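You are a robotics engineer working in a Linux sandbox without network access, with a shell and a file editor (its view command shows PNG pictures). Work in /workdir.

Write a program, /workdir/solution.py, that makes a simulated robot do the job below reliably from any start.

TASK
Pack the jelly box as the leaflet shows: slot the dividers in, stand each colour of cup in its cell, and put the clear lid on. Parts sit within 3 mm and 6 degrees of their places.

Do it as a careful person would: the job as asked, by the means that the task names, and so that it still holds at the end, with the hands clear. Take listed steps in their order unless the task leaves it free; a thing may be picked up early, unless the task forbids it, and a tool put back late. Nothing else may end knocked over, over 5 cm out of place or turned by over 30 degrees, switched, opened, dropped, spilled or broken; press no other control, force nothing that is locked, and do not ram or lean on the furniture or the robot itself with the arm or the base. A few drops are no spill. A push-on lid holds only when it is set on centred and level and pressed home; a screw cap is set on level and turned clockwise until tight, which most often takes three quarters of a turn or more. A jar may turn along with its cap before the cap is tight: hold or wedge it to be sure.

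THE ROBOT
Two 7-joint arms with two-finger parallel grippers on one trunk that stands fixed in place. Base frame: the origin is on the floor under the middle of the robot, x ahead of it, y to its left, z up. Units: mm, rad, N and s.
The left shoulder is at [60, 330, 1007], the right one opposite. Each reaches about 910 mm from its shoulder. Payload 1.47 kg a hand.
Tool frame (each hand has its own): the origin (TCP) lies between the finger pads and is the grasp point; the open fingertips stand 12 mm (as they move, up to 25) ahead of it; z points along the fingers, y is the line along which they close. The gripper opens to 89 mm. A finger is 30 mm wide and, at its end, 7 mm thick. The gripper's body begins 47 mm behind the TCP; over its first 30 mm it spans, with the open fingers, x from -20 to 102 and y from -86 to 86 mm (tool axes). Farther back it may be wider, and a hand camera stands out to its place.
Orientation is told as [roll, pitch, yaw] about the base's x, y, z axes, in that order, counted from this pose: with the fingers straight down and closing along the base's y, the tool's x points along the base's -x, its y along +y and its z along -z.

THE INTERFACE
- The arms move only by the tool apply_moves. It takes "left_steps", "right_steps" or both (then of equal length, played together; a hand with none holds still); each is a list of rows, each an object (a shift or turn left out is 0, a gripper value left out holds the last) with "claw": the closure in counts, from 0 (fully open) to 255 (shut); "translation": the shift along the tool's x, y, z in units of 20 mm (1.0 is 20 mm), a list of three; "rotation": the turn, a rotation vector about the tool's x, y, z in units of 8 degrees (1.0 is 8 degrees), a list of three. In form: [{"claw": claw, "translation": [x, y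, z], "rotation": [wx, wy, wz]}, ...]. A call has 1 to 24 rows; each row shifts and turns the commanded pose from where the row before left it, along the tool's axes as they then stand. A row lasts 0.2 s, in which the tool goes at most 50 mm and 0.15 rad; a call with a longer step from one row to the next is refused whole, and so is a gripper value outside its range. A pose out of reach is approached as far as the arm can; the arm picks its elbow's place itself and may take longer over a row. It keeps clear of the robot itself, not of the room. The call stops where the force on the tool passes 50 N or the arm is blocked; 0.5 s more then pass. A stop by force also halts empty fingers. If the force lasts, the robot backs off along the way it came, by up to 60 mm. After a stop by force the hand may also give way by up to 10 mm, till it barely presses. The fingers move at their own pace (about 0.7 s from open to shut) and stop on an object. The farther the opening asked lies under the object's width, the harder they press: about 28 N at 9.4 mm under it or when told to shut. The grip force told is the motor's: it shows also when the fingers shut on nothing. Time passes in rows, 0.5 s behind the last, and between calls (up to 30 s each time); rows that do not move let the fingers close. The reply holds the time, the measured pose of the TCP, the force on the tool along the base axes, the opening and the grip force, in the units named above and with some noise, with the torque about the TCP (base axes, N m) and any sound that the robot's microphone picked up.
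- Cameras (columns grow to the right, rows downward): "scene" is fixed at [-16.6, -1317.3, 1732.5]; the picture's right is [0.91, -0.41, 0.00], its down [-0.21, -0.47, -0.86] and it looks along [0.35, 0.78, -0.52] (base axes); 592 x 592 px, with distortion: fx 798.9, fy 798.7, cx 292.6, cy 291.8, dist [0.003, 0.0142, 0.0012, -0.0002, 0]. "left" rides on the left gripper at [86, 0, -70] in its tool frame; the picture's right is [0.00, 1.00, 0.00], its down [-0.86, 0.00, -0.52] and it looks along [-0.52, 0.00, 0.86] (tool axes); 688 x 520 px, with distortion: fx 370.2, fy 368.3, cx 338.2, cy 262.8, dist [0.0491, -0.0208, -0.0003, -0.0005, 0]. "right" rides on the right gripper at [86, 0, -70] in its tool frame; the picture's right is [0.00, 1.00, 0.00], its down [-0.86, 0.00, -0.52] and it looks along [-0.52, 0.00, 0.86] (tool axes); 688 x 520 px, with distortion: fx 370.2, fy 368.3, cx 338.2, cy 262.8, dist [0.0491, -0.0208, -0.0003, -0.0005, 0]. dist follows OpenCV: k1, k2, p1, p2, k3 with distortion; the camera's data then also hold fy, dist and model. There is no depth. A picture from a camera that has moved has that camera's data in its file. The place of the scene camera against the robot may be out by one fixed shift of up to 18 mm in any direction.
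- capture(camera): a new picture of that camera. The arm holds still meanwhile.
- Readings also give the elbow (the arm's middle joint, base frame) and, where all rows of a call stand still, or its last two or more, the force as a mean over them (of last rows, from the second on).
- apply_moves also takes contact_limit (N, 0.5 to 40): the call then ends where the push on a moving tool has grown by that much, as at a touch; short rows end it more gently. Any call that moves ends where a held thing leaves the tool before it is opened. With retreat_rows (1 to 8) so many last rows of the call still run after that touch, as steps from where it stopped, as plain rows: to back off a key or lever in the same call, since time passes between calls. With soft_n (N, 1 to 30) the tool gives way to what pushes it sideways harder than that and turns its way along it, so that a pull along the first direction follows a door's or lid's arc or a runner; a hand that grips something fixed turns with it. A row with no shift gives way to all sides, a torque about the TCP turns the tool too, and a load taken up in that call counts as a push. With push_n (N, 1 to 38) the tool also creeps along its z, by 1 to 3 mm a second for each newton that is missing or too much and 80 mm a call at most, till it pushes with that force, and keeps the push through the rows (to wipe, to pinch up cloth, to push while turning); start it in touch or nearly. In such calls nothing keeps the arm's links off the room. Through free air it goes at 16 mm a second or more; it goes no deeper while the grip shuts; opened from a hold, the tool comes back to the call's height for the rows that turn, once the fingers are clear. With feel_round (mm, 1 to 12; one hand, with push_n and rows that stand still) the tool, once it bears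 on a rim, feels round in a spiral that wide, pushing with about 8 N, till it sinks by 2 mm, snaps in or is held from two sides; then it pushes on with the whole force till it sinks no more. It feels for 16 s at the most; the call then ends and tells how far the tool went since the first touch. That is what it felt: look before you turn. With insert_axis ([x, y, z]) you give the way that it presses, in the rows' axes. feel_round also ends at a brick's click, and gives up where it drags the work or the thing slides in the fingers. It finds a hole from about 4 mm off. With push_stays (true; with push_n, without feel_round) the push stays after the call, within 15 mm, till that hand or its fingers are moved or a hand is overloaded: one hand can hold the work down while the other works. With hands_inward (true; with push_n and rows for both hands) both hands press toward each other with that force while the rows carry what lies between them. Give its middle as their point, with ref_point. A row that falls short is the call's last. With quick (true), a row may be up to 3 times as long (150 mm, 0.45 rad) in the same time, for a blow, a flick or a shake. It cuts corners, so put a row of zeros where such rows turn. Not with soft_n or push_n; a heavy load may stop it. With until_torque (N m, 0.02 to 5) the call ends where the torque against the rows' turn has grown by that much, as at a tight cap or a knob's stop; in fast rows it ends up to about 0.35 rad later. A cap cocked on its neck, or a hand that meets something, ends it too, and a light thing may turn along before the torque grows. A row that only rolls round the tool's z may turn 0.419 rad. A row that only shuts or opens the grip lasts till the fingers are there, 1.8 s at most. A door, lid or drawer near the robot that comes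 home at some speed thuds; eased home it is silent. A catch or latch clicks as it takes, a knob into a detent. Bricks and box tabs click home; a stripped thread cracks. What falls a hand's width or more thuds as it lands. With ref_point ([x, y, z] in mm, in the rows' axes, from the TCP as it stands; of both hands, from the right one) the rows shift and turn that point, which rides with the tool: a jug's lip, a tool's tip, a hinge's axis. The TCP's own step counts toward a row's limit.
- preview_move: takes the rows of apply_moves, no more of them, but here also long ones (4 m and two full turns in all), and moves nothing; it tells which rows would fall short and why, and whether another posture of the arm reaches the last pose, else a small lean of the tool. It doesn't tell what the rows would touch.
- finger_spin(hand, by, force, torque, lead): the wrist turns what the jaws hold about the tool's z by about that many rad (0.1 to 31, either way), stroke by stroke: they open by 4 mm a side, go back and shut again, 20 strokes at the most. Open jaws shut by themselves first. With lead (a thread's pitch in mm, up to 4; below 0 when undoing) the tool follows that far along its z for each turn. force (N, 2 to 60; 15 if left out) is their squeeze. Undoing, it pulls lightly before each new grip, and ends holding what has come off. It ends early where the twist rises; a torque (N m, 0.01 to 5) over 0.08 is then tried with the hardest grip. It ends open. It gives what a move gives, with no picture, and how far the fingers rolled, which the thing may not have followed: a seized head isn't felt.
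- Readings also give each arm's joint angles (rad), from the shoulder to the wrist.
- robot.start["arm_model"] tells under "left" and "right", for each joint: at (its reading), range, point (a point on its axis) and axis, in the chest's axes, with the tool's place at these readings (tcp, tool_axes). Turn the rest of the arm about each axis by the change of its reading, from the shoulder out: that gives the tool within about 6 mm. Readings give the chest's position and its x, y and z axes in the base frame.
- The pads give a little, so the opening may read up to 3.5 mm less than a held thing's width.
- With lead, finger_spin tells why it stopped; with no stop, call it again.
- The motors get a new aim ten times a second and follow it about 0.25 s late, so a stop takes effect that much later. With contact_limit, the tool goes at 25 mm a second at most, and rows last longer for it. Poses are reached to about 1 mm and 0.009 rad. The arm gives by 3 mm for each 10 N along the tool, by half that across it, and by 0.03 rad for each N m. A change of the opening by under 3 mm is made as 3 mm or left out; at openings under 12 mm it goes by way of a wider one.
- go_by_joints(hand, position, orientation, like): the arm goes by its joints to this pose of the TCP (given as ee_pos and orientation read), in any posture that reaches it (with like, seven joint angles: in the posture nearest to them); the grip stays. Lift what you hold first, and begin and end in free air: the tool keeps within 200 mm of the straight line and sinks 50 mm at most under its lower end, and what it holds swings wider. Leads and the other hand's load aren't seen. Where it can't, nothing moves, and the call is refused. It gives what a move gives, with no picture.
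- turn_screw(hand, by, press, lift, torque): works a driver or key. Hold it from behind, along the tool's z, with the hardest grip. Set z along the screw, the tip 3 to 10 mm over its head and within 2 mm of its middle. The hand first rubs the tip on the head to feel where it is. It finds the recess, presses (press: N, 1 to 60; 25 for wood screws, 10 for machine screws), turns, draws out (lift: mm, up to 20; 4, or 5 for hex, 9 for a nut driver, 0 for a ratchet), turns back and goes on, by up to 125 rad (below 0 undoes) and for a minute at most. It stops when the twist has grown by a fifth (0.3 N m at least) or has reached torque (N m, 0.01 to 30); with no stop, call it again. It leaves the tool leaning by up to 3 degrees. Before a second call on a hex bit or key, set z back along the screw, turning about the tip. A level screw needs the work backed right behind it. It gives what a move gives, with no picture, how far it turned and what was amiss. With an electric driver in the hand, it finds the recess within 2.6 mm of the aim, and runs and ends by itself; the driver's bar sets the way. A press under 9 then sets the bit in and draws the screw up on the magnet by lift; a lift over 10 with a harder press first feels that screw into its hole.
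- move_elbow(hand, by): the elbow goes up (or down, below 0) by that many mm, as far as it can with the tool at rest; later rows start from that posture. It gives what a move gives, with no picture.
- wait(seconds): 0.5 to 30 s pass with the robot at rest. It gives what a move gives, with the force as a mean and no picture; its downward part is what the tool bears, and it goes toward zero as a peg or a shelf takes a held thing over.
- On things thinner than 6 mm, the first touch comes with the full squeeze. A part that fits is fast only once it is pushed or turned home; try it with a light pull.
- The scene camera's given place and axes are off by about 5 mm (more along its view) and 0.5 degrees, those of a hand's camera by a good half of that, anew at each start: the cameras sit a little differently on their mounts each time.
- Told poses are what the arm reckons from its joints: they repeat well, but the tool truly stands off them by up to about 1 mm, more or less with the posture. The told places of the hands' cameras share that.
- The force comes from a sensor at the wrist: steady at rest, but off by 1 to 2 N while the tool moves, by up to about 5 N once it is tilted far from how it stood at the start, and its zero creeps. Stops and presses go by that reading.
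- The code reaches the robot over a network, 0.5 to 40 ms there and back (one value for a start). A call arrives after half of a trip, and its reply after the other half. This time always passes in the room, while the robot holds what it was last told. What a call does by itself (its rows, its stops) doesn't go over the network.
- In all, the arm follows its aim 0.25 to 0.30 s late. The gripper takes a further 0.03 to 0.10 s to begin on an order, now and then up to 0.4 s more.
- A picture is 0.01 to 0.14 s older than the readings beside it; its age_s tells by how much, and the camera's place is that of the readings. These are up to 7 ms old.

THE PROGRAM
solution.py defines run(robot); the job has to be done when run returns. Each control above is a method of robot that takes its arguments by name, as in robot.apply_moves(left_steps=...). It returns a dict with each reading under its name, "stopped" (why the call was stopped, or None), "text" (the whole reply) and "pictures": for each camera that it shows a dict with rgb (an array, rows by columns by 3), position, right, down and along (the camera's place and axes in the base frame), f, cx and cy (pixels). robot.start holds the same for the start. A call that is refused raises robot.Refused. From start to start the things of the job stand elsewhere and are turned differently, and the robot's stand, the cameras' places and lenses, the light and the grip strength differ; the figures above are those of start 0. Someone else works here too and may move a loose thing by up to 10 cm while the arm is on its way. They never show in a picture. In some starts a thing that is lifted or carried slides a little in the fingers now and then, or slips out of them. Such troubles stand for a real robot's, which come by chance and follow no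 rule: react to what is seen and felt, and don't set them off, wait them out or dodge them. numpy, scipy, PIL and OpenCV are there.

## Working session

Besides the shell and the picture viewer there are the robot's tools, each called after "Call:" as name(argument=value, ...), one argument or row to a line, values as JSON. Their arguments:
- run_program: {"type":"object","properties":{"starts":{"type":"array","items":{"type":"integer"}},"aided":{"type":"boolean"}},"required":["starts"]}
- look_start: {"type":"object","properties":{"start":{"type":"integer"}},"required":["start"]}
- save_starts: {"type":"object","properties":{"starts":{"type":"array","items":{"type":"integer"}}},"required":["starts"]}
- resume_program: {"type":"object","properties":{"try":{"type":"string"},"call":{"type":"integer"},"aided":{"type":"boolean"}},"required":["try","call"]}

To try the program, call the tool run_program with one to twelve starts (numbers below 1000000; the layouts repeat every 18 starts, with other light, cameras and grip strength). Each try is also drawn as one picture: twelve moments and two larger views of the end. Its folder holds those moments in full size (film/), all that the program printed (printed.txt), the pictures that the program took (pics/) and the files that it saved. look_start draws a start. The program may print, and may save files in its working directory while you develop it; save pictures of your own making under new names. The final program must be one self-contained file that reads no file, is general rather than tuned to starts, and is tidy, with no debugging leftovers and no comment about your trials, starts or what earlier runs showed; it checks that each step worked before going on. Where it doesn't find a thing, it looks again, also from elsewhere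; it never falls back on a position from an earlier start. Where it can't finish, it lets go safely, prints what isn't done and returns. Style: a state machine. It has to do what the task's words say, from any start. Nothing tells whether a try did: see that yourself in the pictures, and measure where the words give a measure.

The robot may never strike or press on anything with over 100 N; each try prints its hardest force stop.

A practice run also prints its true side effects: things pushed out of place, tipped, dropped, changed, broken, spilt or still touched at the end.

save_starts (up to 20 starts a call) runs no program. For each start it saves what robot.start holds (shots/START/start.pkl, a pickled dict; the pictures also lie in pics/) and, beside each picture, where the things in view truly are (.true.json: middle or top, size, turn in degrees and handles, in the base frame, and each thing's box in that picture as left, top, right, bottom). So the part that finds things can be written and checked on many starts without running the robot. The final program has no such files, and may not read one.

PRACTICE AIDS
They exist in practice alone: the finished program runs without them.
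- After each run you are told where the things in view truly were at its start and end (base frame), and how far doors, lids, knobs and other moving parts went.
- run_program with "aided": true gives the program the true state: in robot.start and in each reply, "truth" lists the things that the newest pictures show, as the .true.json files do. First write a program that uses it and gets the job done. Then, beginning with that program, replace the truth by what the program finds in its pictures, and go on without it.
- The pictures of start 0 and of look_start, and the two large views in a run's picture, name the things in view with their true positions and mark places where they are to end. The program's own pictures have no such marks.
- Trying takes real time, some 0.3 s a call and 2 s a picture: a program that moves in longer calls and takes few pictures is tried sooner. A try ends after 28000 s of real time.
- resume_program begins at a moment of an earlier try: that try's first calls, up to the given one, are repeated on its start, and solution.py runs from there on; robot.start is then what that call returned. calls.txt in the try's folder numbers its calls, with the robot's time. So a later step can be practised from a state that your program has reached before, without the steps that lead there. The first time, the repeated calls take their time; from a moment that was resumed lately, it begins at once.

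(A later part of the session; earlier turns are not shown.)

View /workdir/tmp/scene_a.png

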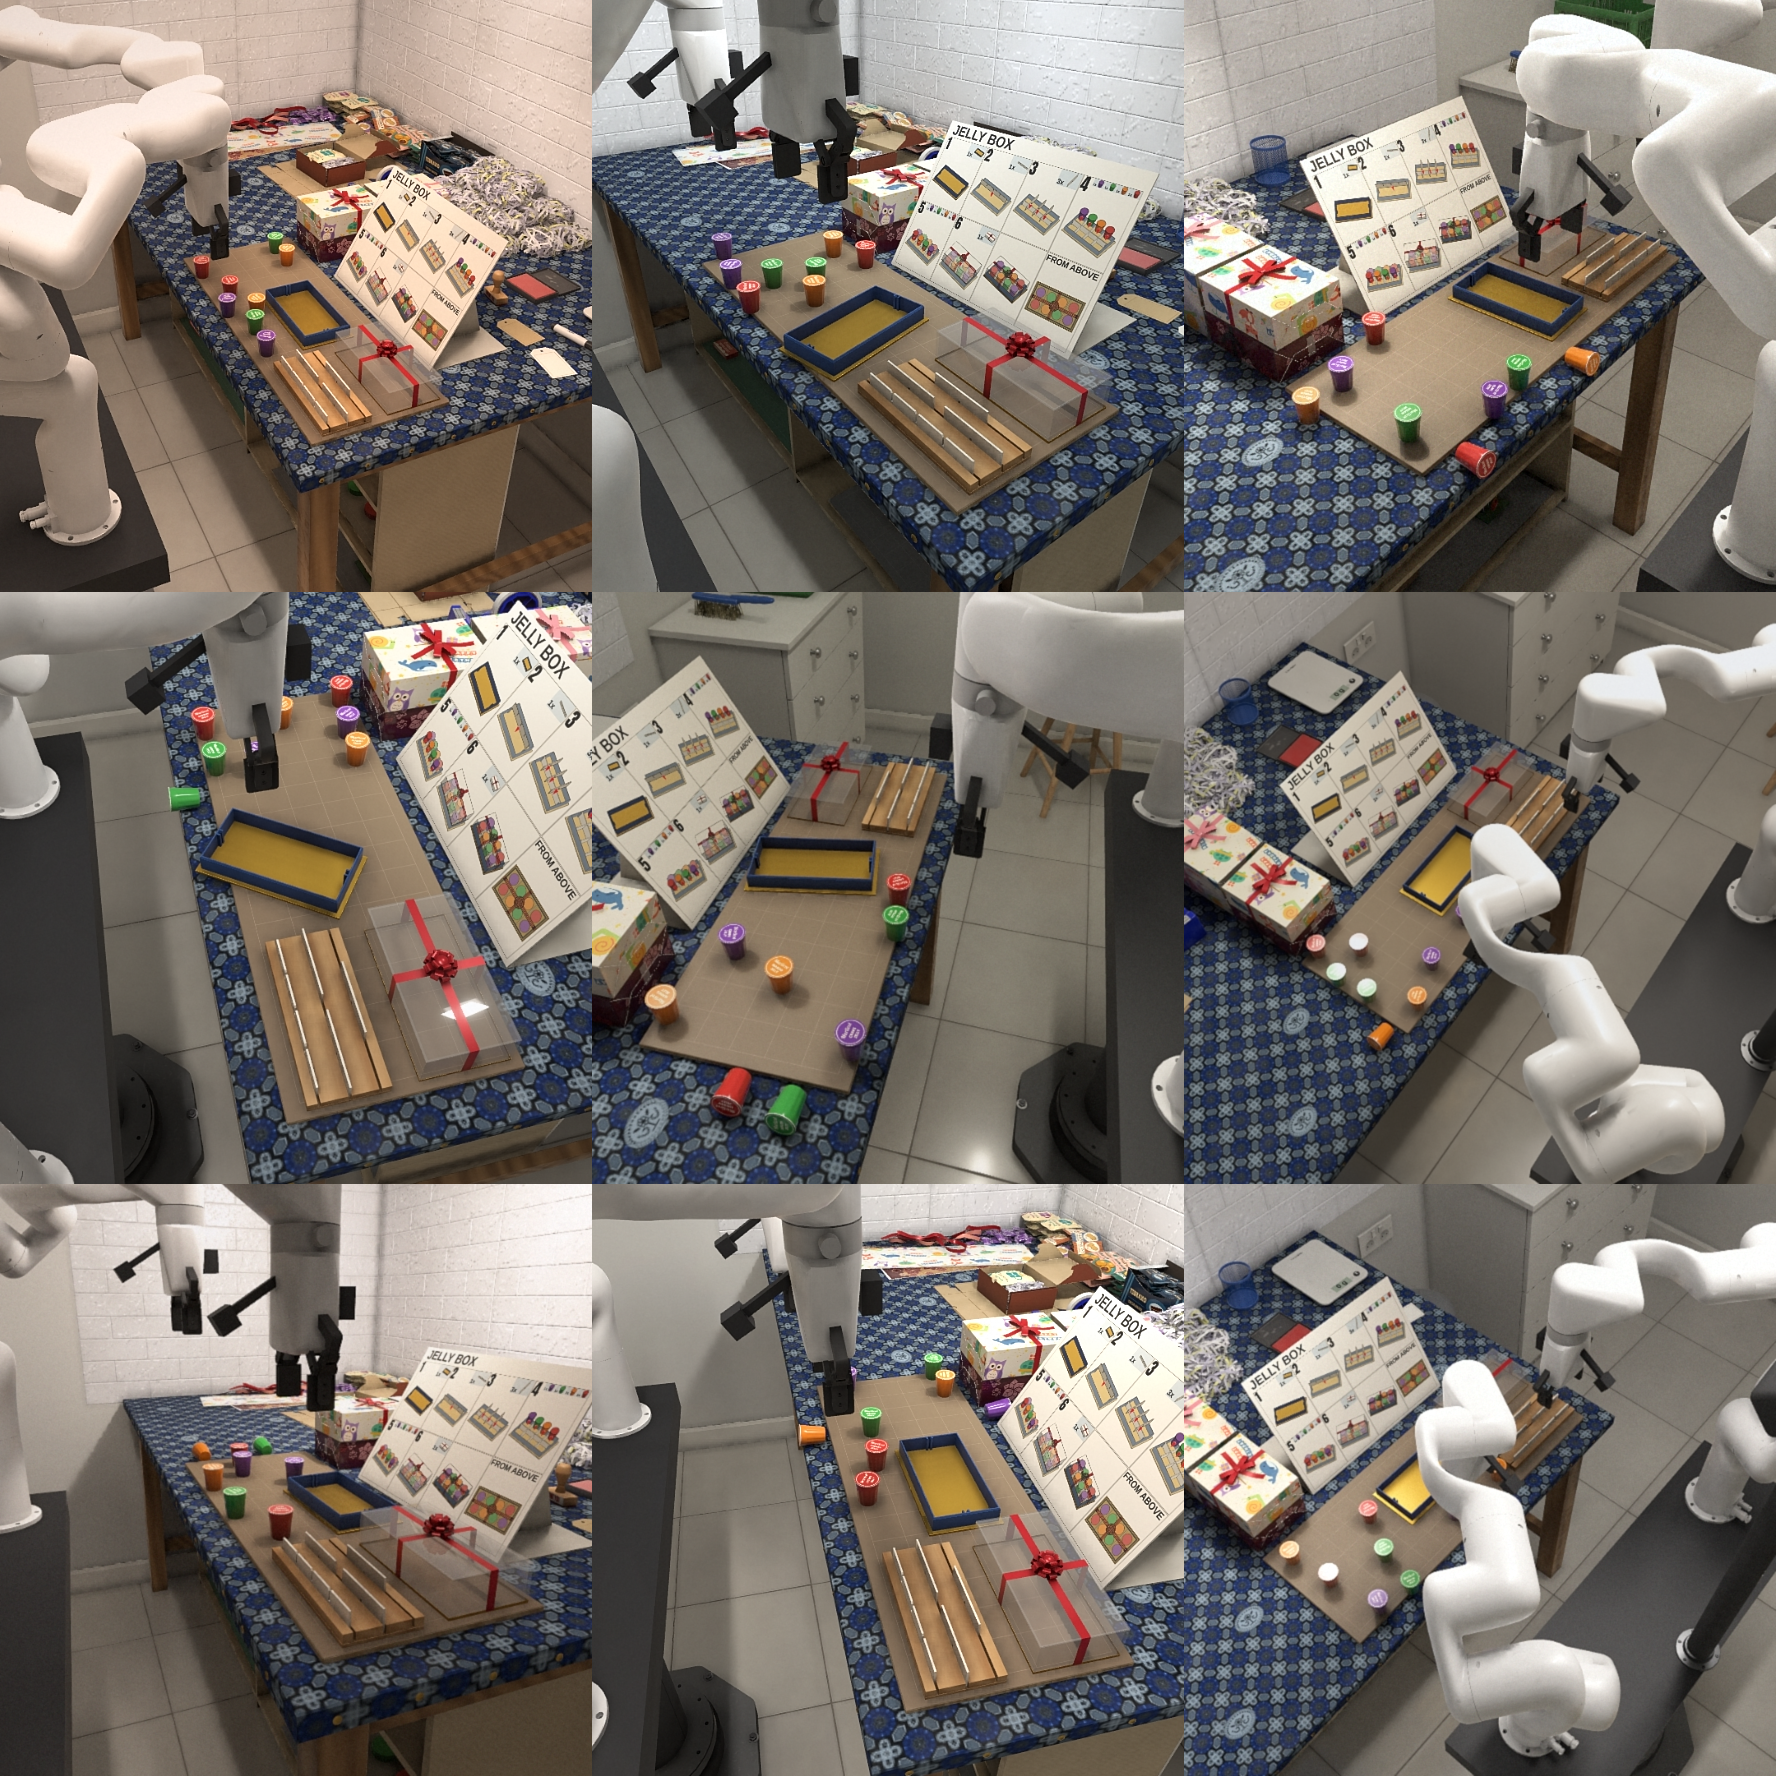

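View /workdir/tmp/scene_b.png

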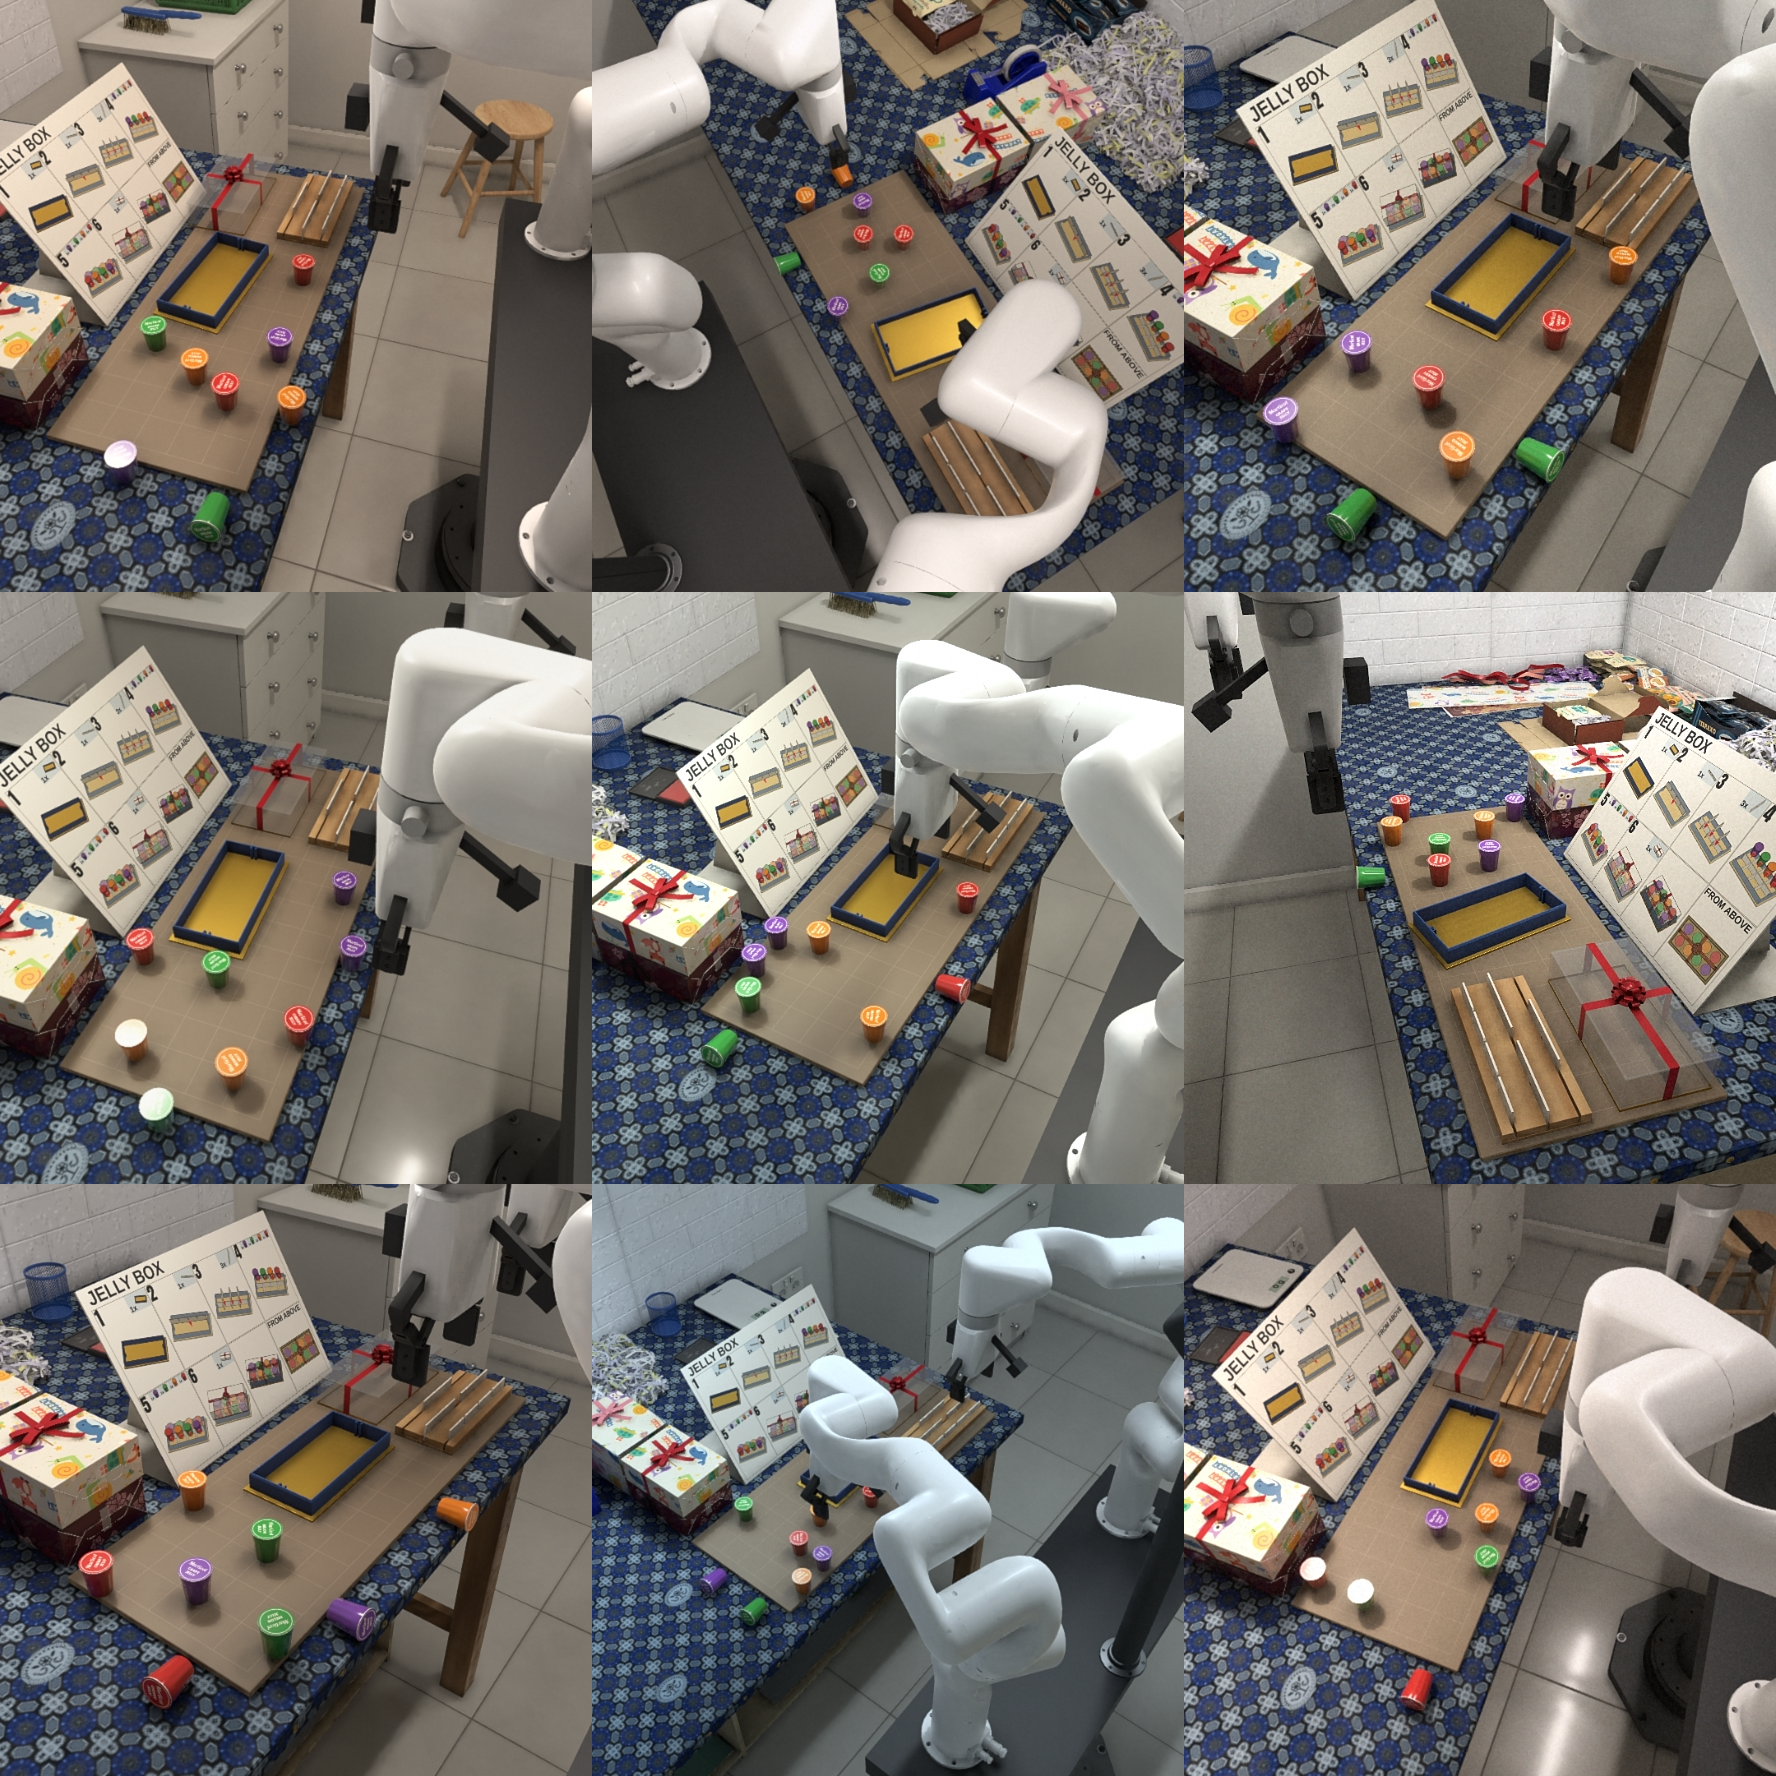

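```bash
cd /workdir; python3 -c "
import json,pickle
for i in range(18):
    d=pickle.load(open(f'shots/{i}/start.pkl','rb'))
    print('== start',i,d['left_ee_pos'],d['right_ee_pos'],d['left_orientation'],d['chest position'],d['pictures']['scene']['position'],d['pictures']['left']['f'],d['pictures']['right']['f'],d['pictures']['left']['rgb'].shape)
    seen={}
    for c in ('scene','left','right'):
        for t in json.load(open(f'shots/{i}/pics/000_{c}.true.json'))['things']:
            seen[(t['name'],tuple(t['centre']))]=t
    for t in seen.values():
        print('   ',t['name'],t['centre'],t['size'],t['yaw'],t['foot_top_z'])
" > tmp/all.txt; grep -v 'jelly cup\|short div' tmp/all.txt
```

```text
== start 0 [432.8, 164.1, 1068.7] [369.4, -132.3, 1087.8] [-0.002, 0.0, 0.002] [-0.0, 0.2, 1007.0] [  -16.6 -1317.3  1732.5] 370.2 370.2 (520, 688, 3)
    blue gift box base [628.0, 16.0, 784.0] [222.0, 120.0, 30.0] -90.0 [769.0, 799.0]
    long divider [501.0, -238.0, 789.0] [201.0, 3.0, 30.0] -90.0 [774.0, 804.0]
    clear lid [680.0, -239.0, 808.0] [216.0, 114.0, 78.0] -90.0 [769.0, 847.0]
    divider holder [537.0, -238.0, 777.0] [224.0, 100.0, 17.0] -90.0 [769.0, 786.0]
    brown work board [608.0, 17.0, 764.0] [750.0, 290.0, 9.0] -90.0 [760.0, 769.0]
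== start 1 [401.8, 230.3, 1055.4] [371.2, -125.7, 1087.8] [0.0, 0.002, 0.0] [0.1, -0.1, 1007.0] [  78.4 -658.3 1296.7] 370.2 370.2 (520, 688, 3)
    blue gift box base [509.0, 1.0, 784.0] [222.0, 120.0, 30.0] -167.0 [769.0, 799.0]
    long divider [443.0, -233.0, 789.0] [201.0, 3.0, 30.0] -90.0 [774.0, 804.0]
    clear lid [622.0, -233.0, 808.0] [216.0, 114.0, 78.0] -90.0 [769.0, 847.0]
    divider holder [479.0, -233.0, 777.0] [224.0, 100.0, 17.0] -90.0 [769.0, 786.0]
    brown work board [549.0, 22.0, 764.0] [750.0, 290.0, 9.0] -90.0 [760.0, 769.0]
== start 2 [422.8, 307.3, 1052.0] [457.9, -66.1, 1025.8] [0.0, -0.002, -0.002] [-0.0, 0.1, 1006.9] [ -96.6 1100.5 1575.5] 370.2 370.2 (520, 688, 3)
    blue gift box base [608.0, 123.0, 784.0] [222.0, 120.0, 30.0] 3.0 [769.0, 799.0]
    long divider [499.0, -95.0, 789.0] [201.0, 3.0, 30.0] -90.0 [774.0, 804.0]
    clear lid [678.0, -95.0, 808.0] [216.0, 114.0, 78.0] -90.0 [769.0, 847.0]
    divider holder [535.0, -95.0, 777.0] [224.0, 100.0, 17.0] -90.0 [769.0, 786.0]
    brown work board [605.0, 160.0, 764.0] [750.0, 290.0, 9.0] -90.0 [760.0, 769.0]
== start 3 [414.1, 338.2, 1060.0] [388.6, -48.3, 1086.9] [0.003, -0.001, -0.002] [0.1, -0.2, 1006.9] [ 298.9 -572.8 1543.8] 370.2 370.2 (520, 688, 3)
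    blue gift box base [439.0, 53.0, 784.0] [222.0, 120.0, 30.0] -36.0 [769.0, 799.0]
    long divider [399.0, -195.0, 789.0] [201.0, 3.0, 30.0] -90.0 [774.0, 804.0]
    clear lid [578.0, -195.0, 808.0] [216.0, 114.0, 78.0] -90.0 [769.0, 847.0]
    divider holder [435.0, -195.0, 777.0] [224.0, 100.0, 17.0] -90.0 [769.0, 786.0]
    brown work board [505.0, 60.0, 764.0] [750.0, 290.0, 9.0] -90.0 [760.0, 769.0]
== start 4 [396.4, 239.4, 1057.1] [387.1, -60.5, 1070.6] [0.0, -0.002, 0.002] [-0.1, 0.0, 1007.0] [ 363.5  822.8 1489.9] 370.2 370.2 (520, 688, 3)
    blue gift box base [676.0, 61.0, 784.0] [222.0, 120.0, 30.0] -168.0 [769.0, 799.0]
    long divider [543.0, -183.0, 789.0] [201.0, 3.0, 30.0] -89.0 [774.0, 804.0]
    clear lid [722.0, -181.0, 808.0] [216.0, 114.0, 78.0] -89.0 [769.0, 847.0]
    divider holder [579.0, -183.0, 777.0] [224.0, 100.0, 17.0] -89.0 [769.0, 786.0]
    brown work board [645.0, 73.0, 764.0] [750.0, 290.0, 9.0] -89.0 [760.0, 769.0]
== start 5 [383.3, 258.0, 1098.2] [439.2, -145.8, 1058.2] [0.0, -0.002, -0.006] [-0.0, -0.0, 1007.0] [  23.3  831.1 2295. ] 370.2 370.2 (520, 688, 3)
    blue gift box base [675.0, 10.0, 784.0] [222.0, 120.0, 30.0] -90.0 [769.0, 799.0]
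    long divider [549.0, -245.0, 789.0] [201.0, 3.0, 30.0] -90.0 [774.0, 804.0]
    clear lid [728.0, -245.0, 808.0] [216.0, 114.0, 78.0] -90.0 [769.0, 847.0]
    divider holder [585.0, -245.0, 777.0] [224.0, 100.0, 17.0] -90.0 [769.0, 786.0]
    brown work board [655.0, 10.0, 764.0] [750.0, 290.0, 9.0] -90.0 [760.0, 769.0]
== start 6 [385.8, 253.9, 1073.6] [450.4, -106.2, 1013.3] [0.002, -0.002, -0.002] [-0.1, 0.2, 1007.0] [ 205.5 -704.9 1128.5] 370.2 370.2 (520, 688, 3)
    blue gift box base [612.0, 120.0, 784.0] [222.0, 120.0, 30.0] 92.0 [769.0, 799.0]
    long divider [449.0, -145.0, 789.0] [201.0, 3.0, 30.0] -90.0 [774.0, 804.0]
    clear lid [628.0, -145.0, 808.0] [216.0, 114.0, 78.0] -90.0 [769.0, 847.0]
    divider holder [485.0, -145.0, 777.0] [224.0, 100.0, 17.0] -90.0 [769.0, 786.0]
    brown work board [555.0, 110.0, 764.0] [750.0, 290.0, 9.0] -90.0 [760.0, 769.0]
== start 7 [417.9, 198.6, 1025.3] [428.6, -175.1, 1065.2] [0.0, 0.0, 0.0] [0.0, -0.2, 1006.9] [ 365.2 -761.3 1411.2] 370.2 370.2 (520, 688, 3)
    blue gift box base [625.0, -40.0, 784.0] [222.0, 120.0, 30.0] -90.0 [769.0, 799.0]
    long divider [499.0, -295.0, 789.0] [201.0, 3.0, 30.0] -90.0 [774.0, 804.0]
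    clear lid [678.0, -295.0, 808.0] [216.0, 114.0, 78.0] -90.0 [769.0, 847.0]
    divider holder [535.0, -295.0, 777.0] [224.0, 100.0, 17.0] -90.0 [769.0, 786.0]
    brown work board [605.0, -40.0, 764.0] [750.0, 290.0, 9.0] -90.0 [760.0, 769.0]
== start 8 [350.8, 173.0, 1100.2] [371.8, -121.6, 1078.6] [0.0, 0.0, 0.0] [-0.0, 0.1, 1007.0] [-154.   751.7 2265.9] 370.2 370.2 (520, 688, 3)
    blue gift box base [575.0, 60.0, 784.0] [222.0, 120.0, 30.0] -90.0 [769.0, 799.0]
    long divider [449.0, -195.0, 789.0] [201.0, 3.0, 30.0] -90.0 [774.0, 804.0]
    clear lid [628.0, -195.0, 808.0] [216.0, 114.0, 78.0] -90.0 [769.0, 847.0]
    divider holder [485.0, -195.0, 777.0] [224.0, 100.0, 17.0] -90.0 [769.0, 786.0]
    brown work board [555.0, 60.0, 764.0] [750.0, 290.0, 9.0] -90.0 [760.0, 769.0]
== start 9 [350.7, 172.9, 1097.9] [412.8, -208.0, 1080.4] [0.002, 0.0, -0.002] [0.1, -0.0, 1007.1] [ 290.7  758.  1471.7] 370.2 370.2 (520, 688, 3)
    blue gift box base [646.0, 23.0, 784.0] [222.0, 120.0, 30.0] -96.0 [769.0, 799.0]
    long divider [499.0, -245.0, 789.0] [201.0, 3.0, 30.0] -90.0 [774.0, 804.0]
    clear lid [707.0, -230.0, 808.0] [216.0, 114.0, 78.0] -89.0 [769.0, 847.0]
    divider holder [535.0, -245.0, 777.0] [224.0, 100.0, 17.0] -90.0 [769.0, 786.0]
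    brown work board [605.0, 10.0, 764.0] [750.0, 290.0, 9.0] -90.0 [760.0, 769.0]
== start 10 [464.8, 443.0, 1014.5] [459.4, -56.5, 1032.8] [0.0, 0.0, 0.0] [0.0, 0.1, 1006.9] [ 247.3 -158.2 1777.3] 370.2 370.2 (520, 688, 3)
    blue gift box base [509.0, 122.0, 784.0] [222.0, 120.0, 30.0] -9.0 [769.0, 799.0]
    long divider [399.0, -145.0, 789.0] [201.0, 3.0, 30.0] -90.0 [774.0, 804.0]
    clear lid [578.0, -145.0, 808.0] [216.0, 114.0, 78.0] -90.0 [769.0, 847.0]
    divider holder [435.0, -145.0, 777.0] [224.0, 100.0, 17.0] -90.0 [769.0, 786.0]
    brown work board [505.0, 110.0, 764.0] [750.0, 290.0, 9.0] -90.0 [760.0, 769.0]
== start 11 [365.1, 142.0, 1082.5] [353.2, -169.9, 1093.2] [0.0, 0.0, 0.0] [0.1, 0.0, 1007.0] [ 135.1  697.5 1525.6] 370.2 370.2 (520, 688, 3)
    blue gift box base [522.0, 18.0, 784.0] [222.0, 120.0, 30.0] -91.0 [769.0, 799.0]
    long divider [392.0, -234.0, 789.0] [201.0, 3.0, 30.0] -91.0 [774.0, 804.0]
    clear lid [571.0, -237.0, 808.0] [216.0, 114.0, 78.0] -91.0 [769.0, 847.0]
    divider holder [428.0, -235.0, 777.0] [224.0, 100.0, 17.0] -91.0 [769.0, 786.0]
    brown work board [502.0, 19.0, 764.0] [750.0, 290.0, 9.0] -91.0 [760.0, 769.0]
== start 12 [418.0, 199.1, 1045.4] [412.1, -210.0, 1077.0] [0.0, 0.0, 0.0] [0.0, 0.0, 1006.8] [ 385.3  632.8 1520.4] 370.2 370.2 (520, 688, 3)
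    blue gift box base [706.0, -11.0, 784.0] [222.0, 120.0, 30.0] -89.0 [769.0, 799.0]
    long divider [549.0, -295.0, 789.0] [201.0, 3.0, 30.0] -90.0 [774.0, 804.0]
    clear lid [728.0, -295.0, 808.0] [216.0, 114.0, 78.0] -90.0 [769.0, 847.0]
    divider holder [585.0, -295.0, 777.0] [224.0, 100.0, 17.0] -90.0 [769.0, 786.0]
    brown work board [655.0, -40.0, 764.0] [750.0, 290.0, 9.0] -90.0 [760.0, 769.0]
== start 13 [422.5, 191.2, 1054.6] [427.0, -178.0, 1008.7] [-0.003, -0.002, 0.004] [0.0, -0.1, 1007.0] [  58.5  975.3 1720. ] 370.2 370.2 (520, 688, 3)
    blue gift box base [575.0, 10.0, 784.0] [222.0, 120.0, 30.0] -90.0 [769.0, 799.0]
    long divider [449.0, -245.0, 789.0] [201.0, 3.0, 30.0] -90.0 [774.0, 804.0]
    clear lid [646.0, -272.0, 808.0] [216.0, 114.0, 78.0] 91.0 [769.0, 847.0]
    divider holder [485.0, -245.0, 777.0] [224.0, 100.0, 17.0] -90.0 [769.0, 786.0]
    brown work board [555.0, 10.0, 764.0] [750.0, 290.0, 9.0] -90.0 [760.0, 769.0]
== start 14 [365.1, 284.6, 1117.3] [462.7, -2.7, 1083.4] [0.0, 0.0, 0.0] [0.0, -0.1, 1007.1] [ 449.5 -638.7 1373.4] 370.2 370.2 (520, 688, 3)
    blue gift box base [682.0, 110.0, 784.0] [222.0, 120.0, 30.0] 16.0 [769.0, 799.0]
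    long divider [599.0, -145.0, 789.0] [201.0, 3.0, 30.0] -90.0 [774.0, 804.0]
    clear lid [778.0, -145.0, 808.0] [216.0, 114.0, 78.0] -90.0 [769.0, 847.0]
    divider holder [635.0, -145.0, 777.0] [224.0, 100.0, 17.0] -90.0 [769.0, 786.0]
    brown work board [705.0, 110.0, 764.0] [750.0, 290.0, 9.0] -90.0 [760.0, 769.0]
== start 15 [396.5, 239.4, 1106.3] [447.3, -118.4, 1054.3] [0.0, -0.002, 0.0] [0.0, -0.0, 1007.1] [ 148.1  804.8 1428.2] 370.2 370.2 (520, 688, 3)
    blue gift box base [629.0, 69.0, 784.0] [222.0, 120.0, 30.0] -90.0 [769.0, 799.0]
    long divider [503.0, -186.0, 789.0] [201.0, 3.0, 30.0] -90.0 [774.0, 804.0]
    clear lid [682.0, -186.0, 808.0] [216.0, 114.0, 78.0] -90.0 [769.0, 847.0]
    divider holder [539.0, -186.0, 777.0] [224.0, 100.0, 17.0] -90.0 [769.0, 786.0]
    brown work board [609.0, 69.0, 764.0] [750.0, 290.0, 9.0] -90.0 [760.0, 769.0]
== start 16 [394.7, 241.5, 1077.6] [370.4, -127.3, 1103.5] [0.0, 0.0, 0.0] [-0.1, 0.2, 1007.2] [-242.7  917.6 2112.4] 370.2 370.2 (520, 688, 3)
    blue gift box base [625.0, -40.0, 784.0] [222.0, 120.0, 30.0] -90.0 [769.0, 799.0]
    long divider [499.0, -295.0, 789.0] [201.0, 3.0, 30.0] -90.0 [774.0, 804.0]
    clear lid [678.0, -295.0, 808.0] [216.0, 114.0, 78.0] -90.0 [769.0, 847.0]
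    divider holder [535.0, -295.0, 777.0] [224.0, 100.0, 17.0] -90.0 [769.0, 786.0]
    brown work board [605.0, -40.0, 764.0] [750.0, 290.0, 9.0] -90.0 [760.0, 769.0]
== start 17 [408.3, 289.2, 1088.2] [378.6, -100.0, 1100.0] [0.003, 0.0, 0.0] [0.0, -0.1, 1007.1] [ 388.2  642.7 1638.4] 370.2 370.2 (520, 688, 3)
    blue gift box base [675.0, 60.0, 784.0] [222.0, 120.0, 30.0] -90.0 [769.0, 799.0]
    long divider [549.0, -195.0, 789.0] [201.0, 3.0, 30.0] -90.0 [774.0, 804.0]
    clear lid [728.0, -195.0, 808.0] [216.0, 114.0, 78.0] -90.0 [769.0, 847.0]
    divider holder [585.0, -195.0, 777.0] [224.0, 100.0, 17.0] -90.0 [769.0, 786.0]
```

```bash
cd /workdir; python3 -c "
import json,pickle
for i in range(18):
    seen={}
    for c in ('scene','left','right'):
        for t in json.load(open(f'shots/{i}/pics/000_{c}.true.json'))['things']:
            seen[(t['name'],tuple(t['centre']))]=t
    b=[t for t in seen.values() if 'board' in t['name']]
    cups=[t for t in seen.values() if 'cup' in t['name']]
    print('== start',i,len(cups),'board',b[0]['centre'] if b else None, set(t['name'] for t in seen.values() if 'cup' not in t['name'] and 'divider' not in t['name'])-{'blue gift box base','clear lid','brown work board'})
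    print('  up:',' '.join('%s(%d,%d,%d)'%(t['name'][0],*t['centre']) for t in cups if t['tilt']<20))
    for t in cups:
        if t['tilt']>=3: print('   ',{k:v for k,v in t.items() if k!='box'})
"
```

```text
== start 0 8 board [608.0, 17.0, 764.0] set()
  up: r(507,169,792) o(533,72,792) g(689,328,792) p(475,99,792) r(480,286,792) o(689,257,792) g(505,11,792) p(495,-72,792)
== start 1 8 board [549.0, 22.0, 764.0] set()
  up: r(406,172,792) o(506,127,792) g(544,187,792) p(416,269,792) r(660,197,792) o(635,275,792) g(477,228,792) p(451,394,792)
== start 2 8 board [605.0, 160.0, 764.0] set()
  up: g(471,303,792) p(679,477,792) r(727,360,792) o(672,553,783) g(524,493,792) p(461,376,792)
    {'name': 'red jelly cup', 'centre': [419.0, 474.0, 777.0], 'size': [37.0, 37.0, 46.0], 'yaw': 59.0, 'tilt': 84, 'foot_top_z': [753.0, 801.0]}
    {'name': 'orange jelly cup', 'centre': [426.0, 195.0, 777.0], 'size': [37.0, 37.0, 46.0], 'yaw': 60.0, 'tilt': 84, 'foot_top_z': [753.0, 801.0]}
== start 3 8 board [505.0, 60.0, 764.0] set()
  up: r(625,397,792) o(510,364,792) p(446,258,792) r(376,366,792) o(608,243,792) g(379,274,792) p(612,312,792)
    {'name': 'green jelly cup', 'centre': [319.0, 214.0, 777.0], 'size': [37.0, 37.0, 46.0], 'yaw': -87.0, 'tilt': 84, 'foot_top_z': [749.0, 805.0]}
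== start 4 8 board [645.0, 73.0, 764.0] set()
  up: o(635,314,792) p(507,391,792) r(515,101,792) o(767,401,792) g(502,175,792) p(725,272,792)
    {'name': 'red jelly cup', 'centre': [631.0, 484.0, 777.0], 'size': [37.0, 37.0, 46.0], 'yaw': 1.0, 'tilt': 84, 'foot_top_z': [753.0, 801.0]}
    {'name': 'green jelly cup', 'centre': [558.0, 489.0, 777.0], 'size': [37.0, 37.0, 46.0], 'yaw': -84.0, 'tilt': 84, 'foot_top_z': [756.0, 799.0]}
== start 5 8 board [655.0, 10.0, 764.0] set()
  up: r(709,290,792) g(702,372,792) p(567,99,792) r(782,344,792) o(530,321,792) g(626,365,792) p(561,230,792)
    {'name': 'orange jelly cup', 'centre': [549.0, 421.0, 777.0], 'size': [37.0, 37.0, 46.0], 'yaw': -6.0, 'tilt': 84, 'foot_top_z': [749.0, 806.0]}
== start 6 8 board [555.0, 110.0, 764.0] set()
  up: r(518,420,792) o(429,286,792) p(505,350,792) r(472,32,792) g(430,137,792) p(589,275,792)
    {'name': 'green jelly cup', 'centre': [607.0, 521.0, 777.0], 'size': [37.0, 37.0, 46.0], 'yaw': -174.0, 'tilt': 84, 'foot_top_z': [749.0, 805.0]}
    {'name': 'orange jelly cup', 'centre': [457.0, 516.0, 777.0], 'size': [37.0, 37.0, 46.0], 'yaw': -150.0, 'tilt': 84, 'foot_top_z': [753.0, 802.0]}
== start 7 8 board [605.0, -40.0, 764.0] set()
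  up: r(524,34,792) g(708,315,792) p(521,299,792) r(491,-50,792) o(711,242,792) g(536,136,792)
    {'name': 'orange jelly cup', 'centre': [427.0, 144.0, 777.0], 'size': [37.0, 37.0, 46.0], 'yaw': -64.0, 'tilt': 84, 'foot_top_z': [753.0, 801.0]}
    {'name': 'purple jelly cup', 'centre': [792.0, 151.0, 777.0], 'size': [37.0, 37.0, 46.0], 'yaw': 61.0, 'tilt': 84, 'foot_top_z': [753.0, 801.0]}
== start 8 8 board [555.0, 60.0, 764.0] set()
  up: r(550,378,792) o(457,-46,792) g(414,282,792) p(433,355,792) r(596,218,792) o(648,394,792) g(505,264,792) p(460,92,792)
== start 9 8 board [605.0, 10.0, 764.0] set()
  up: r(533,263,792) o(592,233,792) g(679,189,792) p(620,401,783) r(503,-28,792) o(440,252,783) p(488,155,792)
    {'name': 'green jelly cup', 'centre': [487.0, 431.0, 777.0], 'size': [37.0, 37.0, 46.0], 'yaw': -175.0, 'tilt': 84, 'foot_top_z': [749.0, 806.0]}
== start 10 8 board [505.0, 110.0, 764.0] set()
  up: r(483,359,792) o(425,504,783) g(469,268,792) p(519,428,792) r(553,320,792) p(368,246,792)
    {'name': 'orange jelly cup', 'centre': [523.0, 530.0, 777.0], 'size': [37.0, 37.0, 46.0], 'yaw': 168.0, 'tilt': 84, 'foot_top_z': [749.0, 805.0]}
    {'name': 'green jelly cup', 'centre': [328.0, 395.0, 777.0], 'size': [37.0, 37.0, 46.0], 'yaw': -91.0, 'tilt': 84, 'foot_top_z': [753.0, 801.0]}
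== start 11 8 board [502.0, 19.0, 764.0] set()
  up: r(484,257,792) o(379,-70,792) p(600,389,792) r(399,91,792) o(401,319,792) p(594,260,792)
    {'name': 'green jelly cup', 'centre': [463.0, 430.0, 777.0], 'size': [37.0, 37.0, 46.0], 'yaw': -8.0, 'tilt': 84, 'foot_top_z': [749.0, 805.0]}
    {'name': 'green jelly cup', 'centre': [327.0, 261.0, 777.0], 'size': [37.0, 37.0, 46.0], 'yaw': -89.0, 'tilt': 84, 'foot_top_z': [749.0, 805.0]}
== start 12 8 board [655.0, -40.0, 764.0] set()
  up: r(523,192,792) o(580,277,792) g(661,144,792) p(491,45,783) r(781,143,792) o(715,283,792) g(643,352,783) p(538,-72,792)
== start 13 8 board [555.0, 10.0, 764.0] set()
  up: o(606,186,792) g(633,343,792) p(668,279,792) r(433,-21,792) o(438,302,792) p(673,210,792)
    {'name': 'red jelly cup', 'centre': [374.0, 164.0, 777.0], 'size': [37.0, 37.0, 46.0], 'yaw': 98.0, 'tilt': 84, 'foot_top_z': [749.0, 805.0]}
    {'name': 'green jelly cup', 'centre': [621.0, 431.0, 777.0], 'size': [37.0, 37.0, 46.0], 'yaw': -154.0, 'tilt': 84, 'foot_top_z': [753.0, 802.0]}
== start 14 8 board [705.0, 110.0, 764.0] set()
  up: r(633,240,792) o(579,394,792) p(726,262,792) r(610,479,792) o(748,369,792) g(649,309,792) p(826,423,792)
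    {'name': 'green jelly cup', 'centre': [521.0, 277.0, 777.0], 'size': [37.0, 37.0, 46.0], 'yaw': -64.0, 'tilt': 84, 'foot_top_z': [753.0, 801.0]}
== start 15 8 board [609.0, 69.0, 764.0] set()
  up: g(577,267,792) p(600,373,792) r(701,433,792) o(721,246,792) g(475,381,792)
    {'name': 'red jelly cup', 'centre': [537.0, 485.0, 777.0], 'size': [37.0, 37.0, 46.0], 'yaw': 148.0, 'tilt': 84, 'foot_top_z': [754.0, 801.0]}
    {'name': 'orange jelly cup', 'centre': [419.0, 52.0, 777.0], 'size': [37.0, 37.0, 46.0], 'yaw': -65.0, 'tilt': 85, 'foot_top_z': [753.0, 801.0]}
    {'name': 'purple jelly cup', 'centre': [432.0, 298.0, 777.0], 'size': [37.0, 37.0, 46.0], 'yaw': -63.0, 'tilt': 84, 'foot_top_z': [753.0, 801.0]}
== start 16 8 board [605.0, -40.0, 764.0] set()
  up: r(514,11,792) o(476,278,792) p(482,209,792) r(547,209,792) o(567,123,792) g(705,213,792)
    {'name': 'green jelly cup', 'centre': [513.0, 379.0, 777.0], 'size': [37.0, 37.0, 46.0], 'yaw': 8.0, 'tilt': 84, 'foot_top_z': [749.0, 805.0]}
    {'name': 'purple jelly cup', 'centre': [629.0, 378.0, 777.0], 'size': [37.0, 37.0, 46.0], 'yaw': -174.0, 'tilt': 84, 'foot_top_z': [749.0, 806.0]}
== start 17 8 board None set()
  up: o(578,71,792) g(530,262,792) p(513,101,792) r(777,383,792) o(559,187,792) g(689,389,792) p(633,227,792)
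    {'name': 'red jelly cup', 'centre': [553.0, 479.0, 777.0], 'size': [37.0, 37.0, 46.0], 'yaw': 174.0, 'tilt': 84, 'foot_top_z': [749.0, 805.0]}
```

Call:
look_start(
  start=3,
)

```text
t: 0.0
left_ee_pos: [414.1, 338.2, 1060.0]
left_orientation: [0.003, -0.001, -0.002]
left_ft_force: [0.0, 0.0, 0.0]
left_wrist_torque: [0.0, 0.0, 0.0]
left_opening: 88.9
left_finger_force: 0.0
left_joint angles: [-1.04, -0.646, 0.749, 2.166, 0.421, 1.485, 2.702]
left_elbow: [16.9, 186.0, 1263.9]
right_ee_pos: [388.6, -48.3, 1086.9]
right_orientation: [0.0, 0.0, 0.0]
right_ft_force: [0.0, 0.0, 0.0]
right_wrist_torque: [0.0, 0.0, 0.0]
right_opening: 88.9
right_finger_force: 0.2
right_joint angles: [0.635, -0.155, 0.068, 1.866, 0.01, 1.431, -2.442]
right_elbow: [63.1, -323.1, 1304.8]
chest position: [0.1, -0.2, 1006.9]
chest axes: [[1.0, -0.0002, 0.0], [0.0002, 1.0, 0.0], [0.0, 0.0, 1.0]]
pictures: runs/002_start3/pics/000_scene.png, runs/002_start3/pics/000_right.png, runs/002_start3/pics/000_left.png
```

View /workdir/runs/002_start3/pics/000_scene.png

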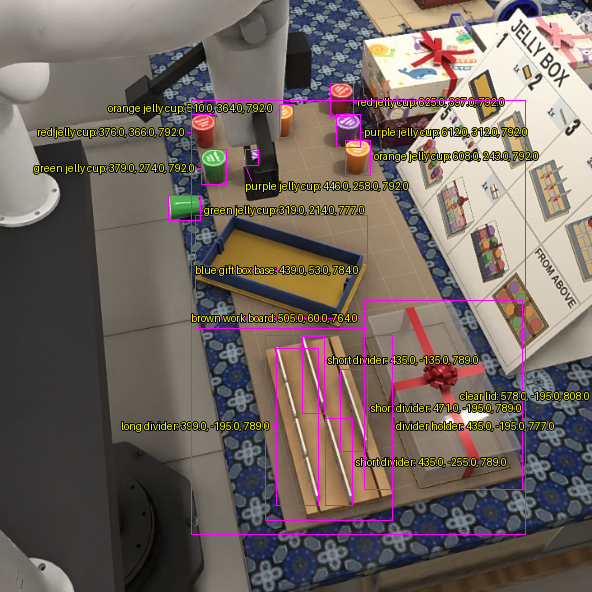

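View /workdir/runs/002_start3/pics/000_left.png

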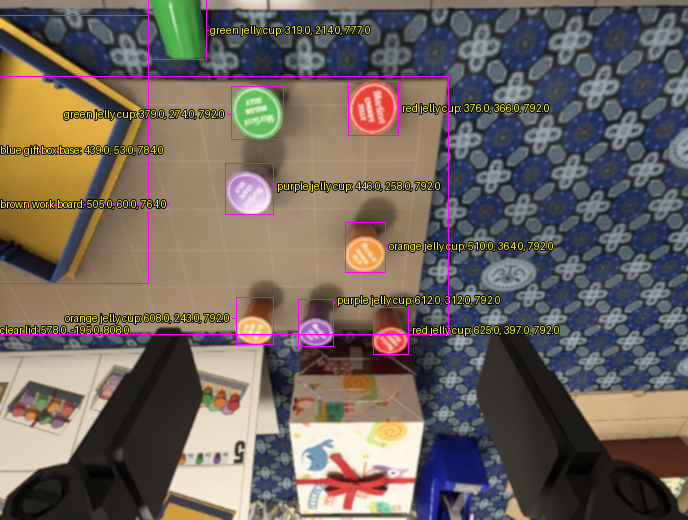

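```bash
cd /workdir; cat > tmp/lf.py <<'E'
import pickle,json,numpy as np,cv2
def proj(c,P):
    P=np.asarray(P,float)-c['position']
    x=P@c['right'];y=P@c['down'];z=P@c['along']
    x=x/z;y=y/z;k1,k2,p1,p2,k3=c['dist'];r=x*x+y*y
    g=1+k1*r+k2*r*r+k3*r**3
    xd=x*g+2*p1*x*y+p2*(r+2*x*x);yd=y*g+p1*(r+2*y*y)+2*p2*x*y
    return np.stack([c['f']*xd+c['cx'],c['fy']*yd+c['cy']],-1)
tiles=[]
for i in range(18):
    d=pickle.load(open(f'shots/{i}/start.pkl','rb'))
    th=json.load(open(f'shots/{i}/pics/000_scene.true.json'))['things']
    h=[t for t in th if t['name']=='divider holder'][0]['centre']
    b=np.array([h[0]+70,h[1]+255,760.])
    c=d['pictures']['scene']
    u,v=np.meshgrid(np.linspace(150,-280,430),np.linspace(330,-20,350))
    a=np.radians(55)
    P=np.stack([b[0]+175+v*np.cos(a),b[1]+u,b[2]+v*np.sin(a)],-1)
    m=proj(c,P).astype(np.float32)
    tiles.append(cv2.remap(c['rgb'],m[...,0],m[...,1],cv2.INTER_CUBIC))
W=np.vstack([np.hstack(tiles[k*4:k*4+4]) for k in range(4)])
cv2.imwrite('tmp/lf.png',W[...,::-1])
E
python3 tmp/lf.py
```

```text
(no output)
```

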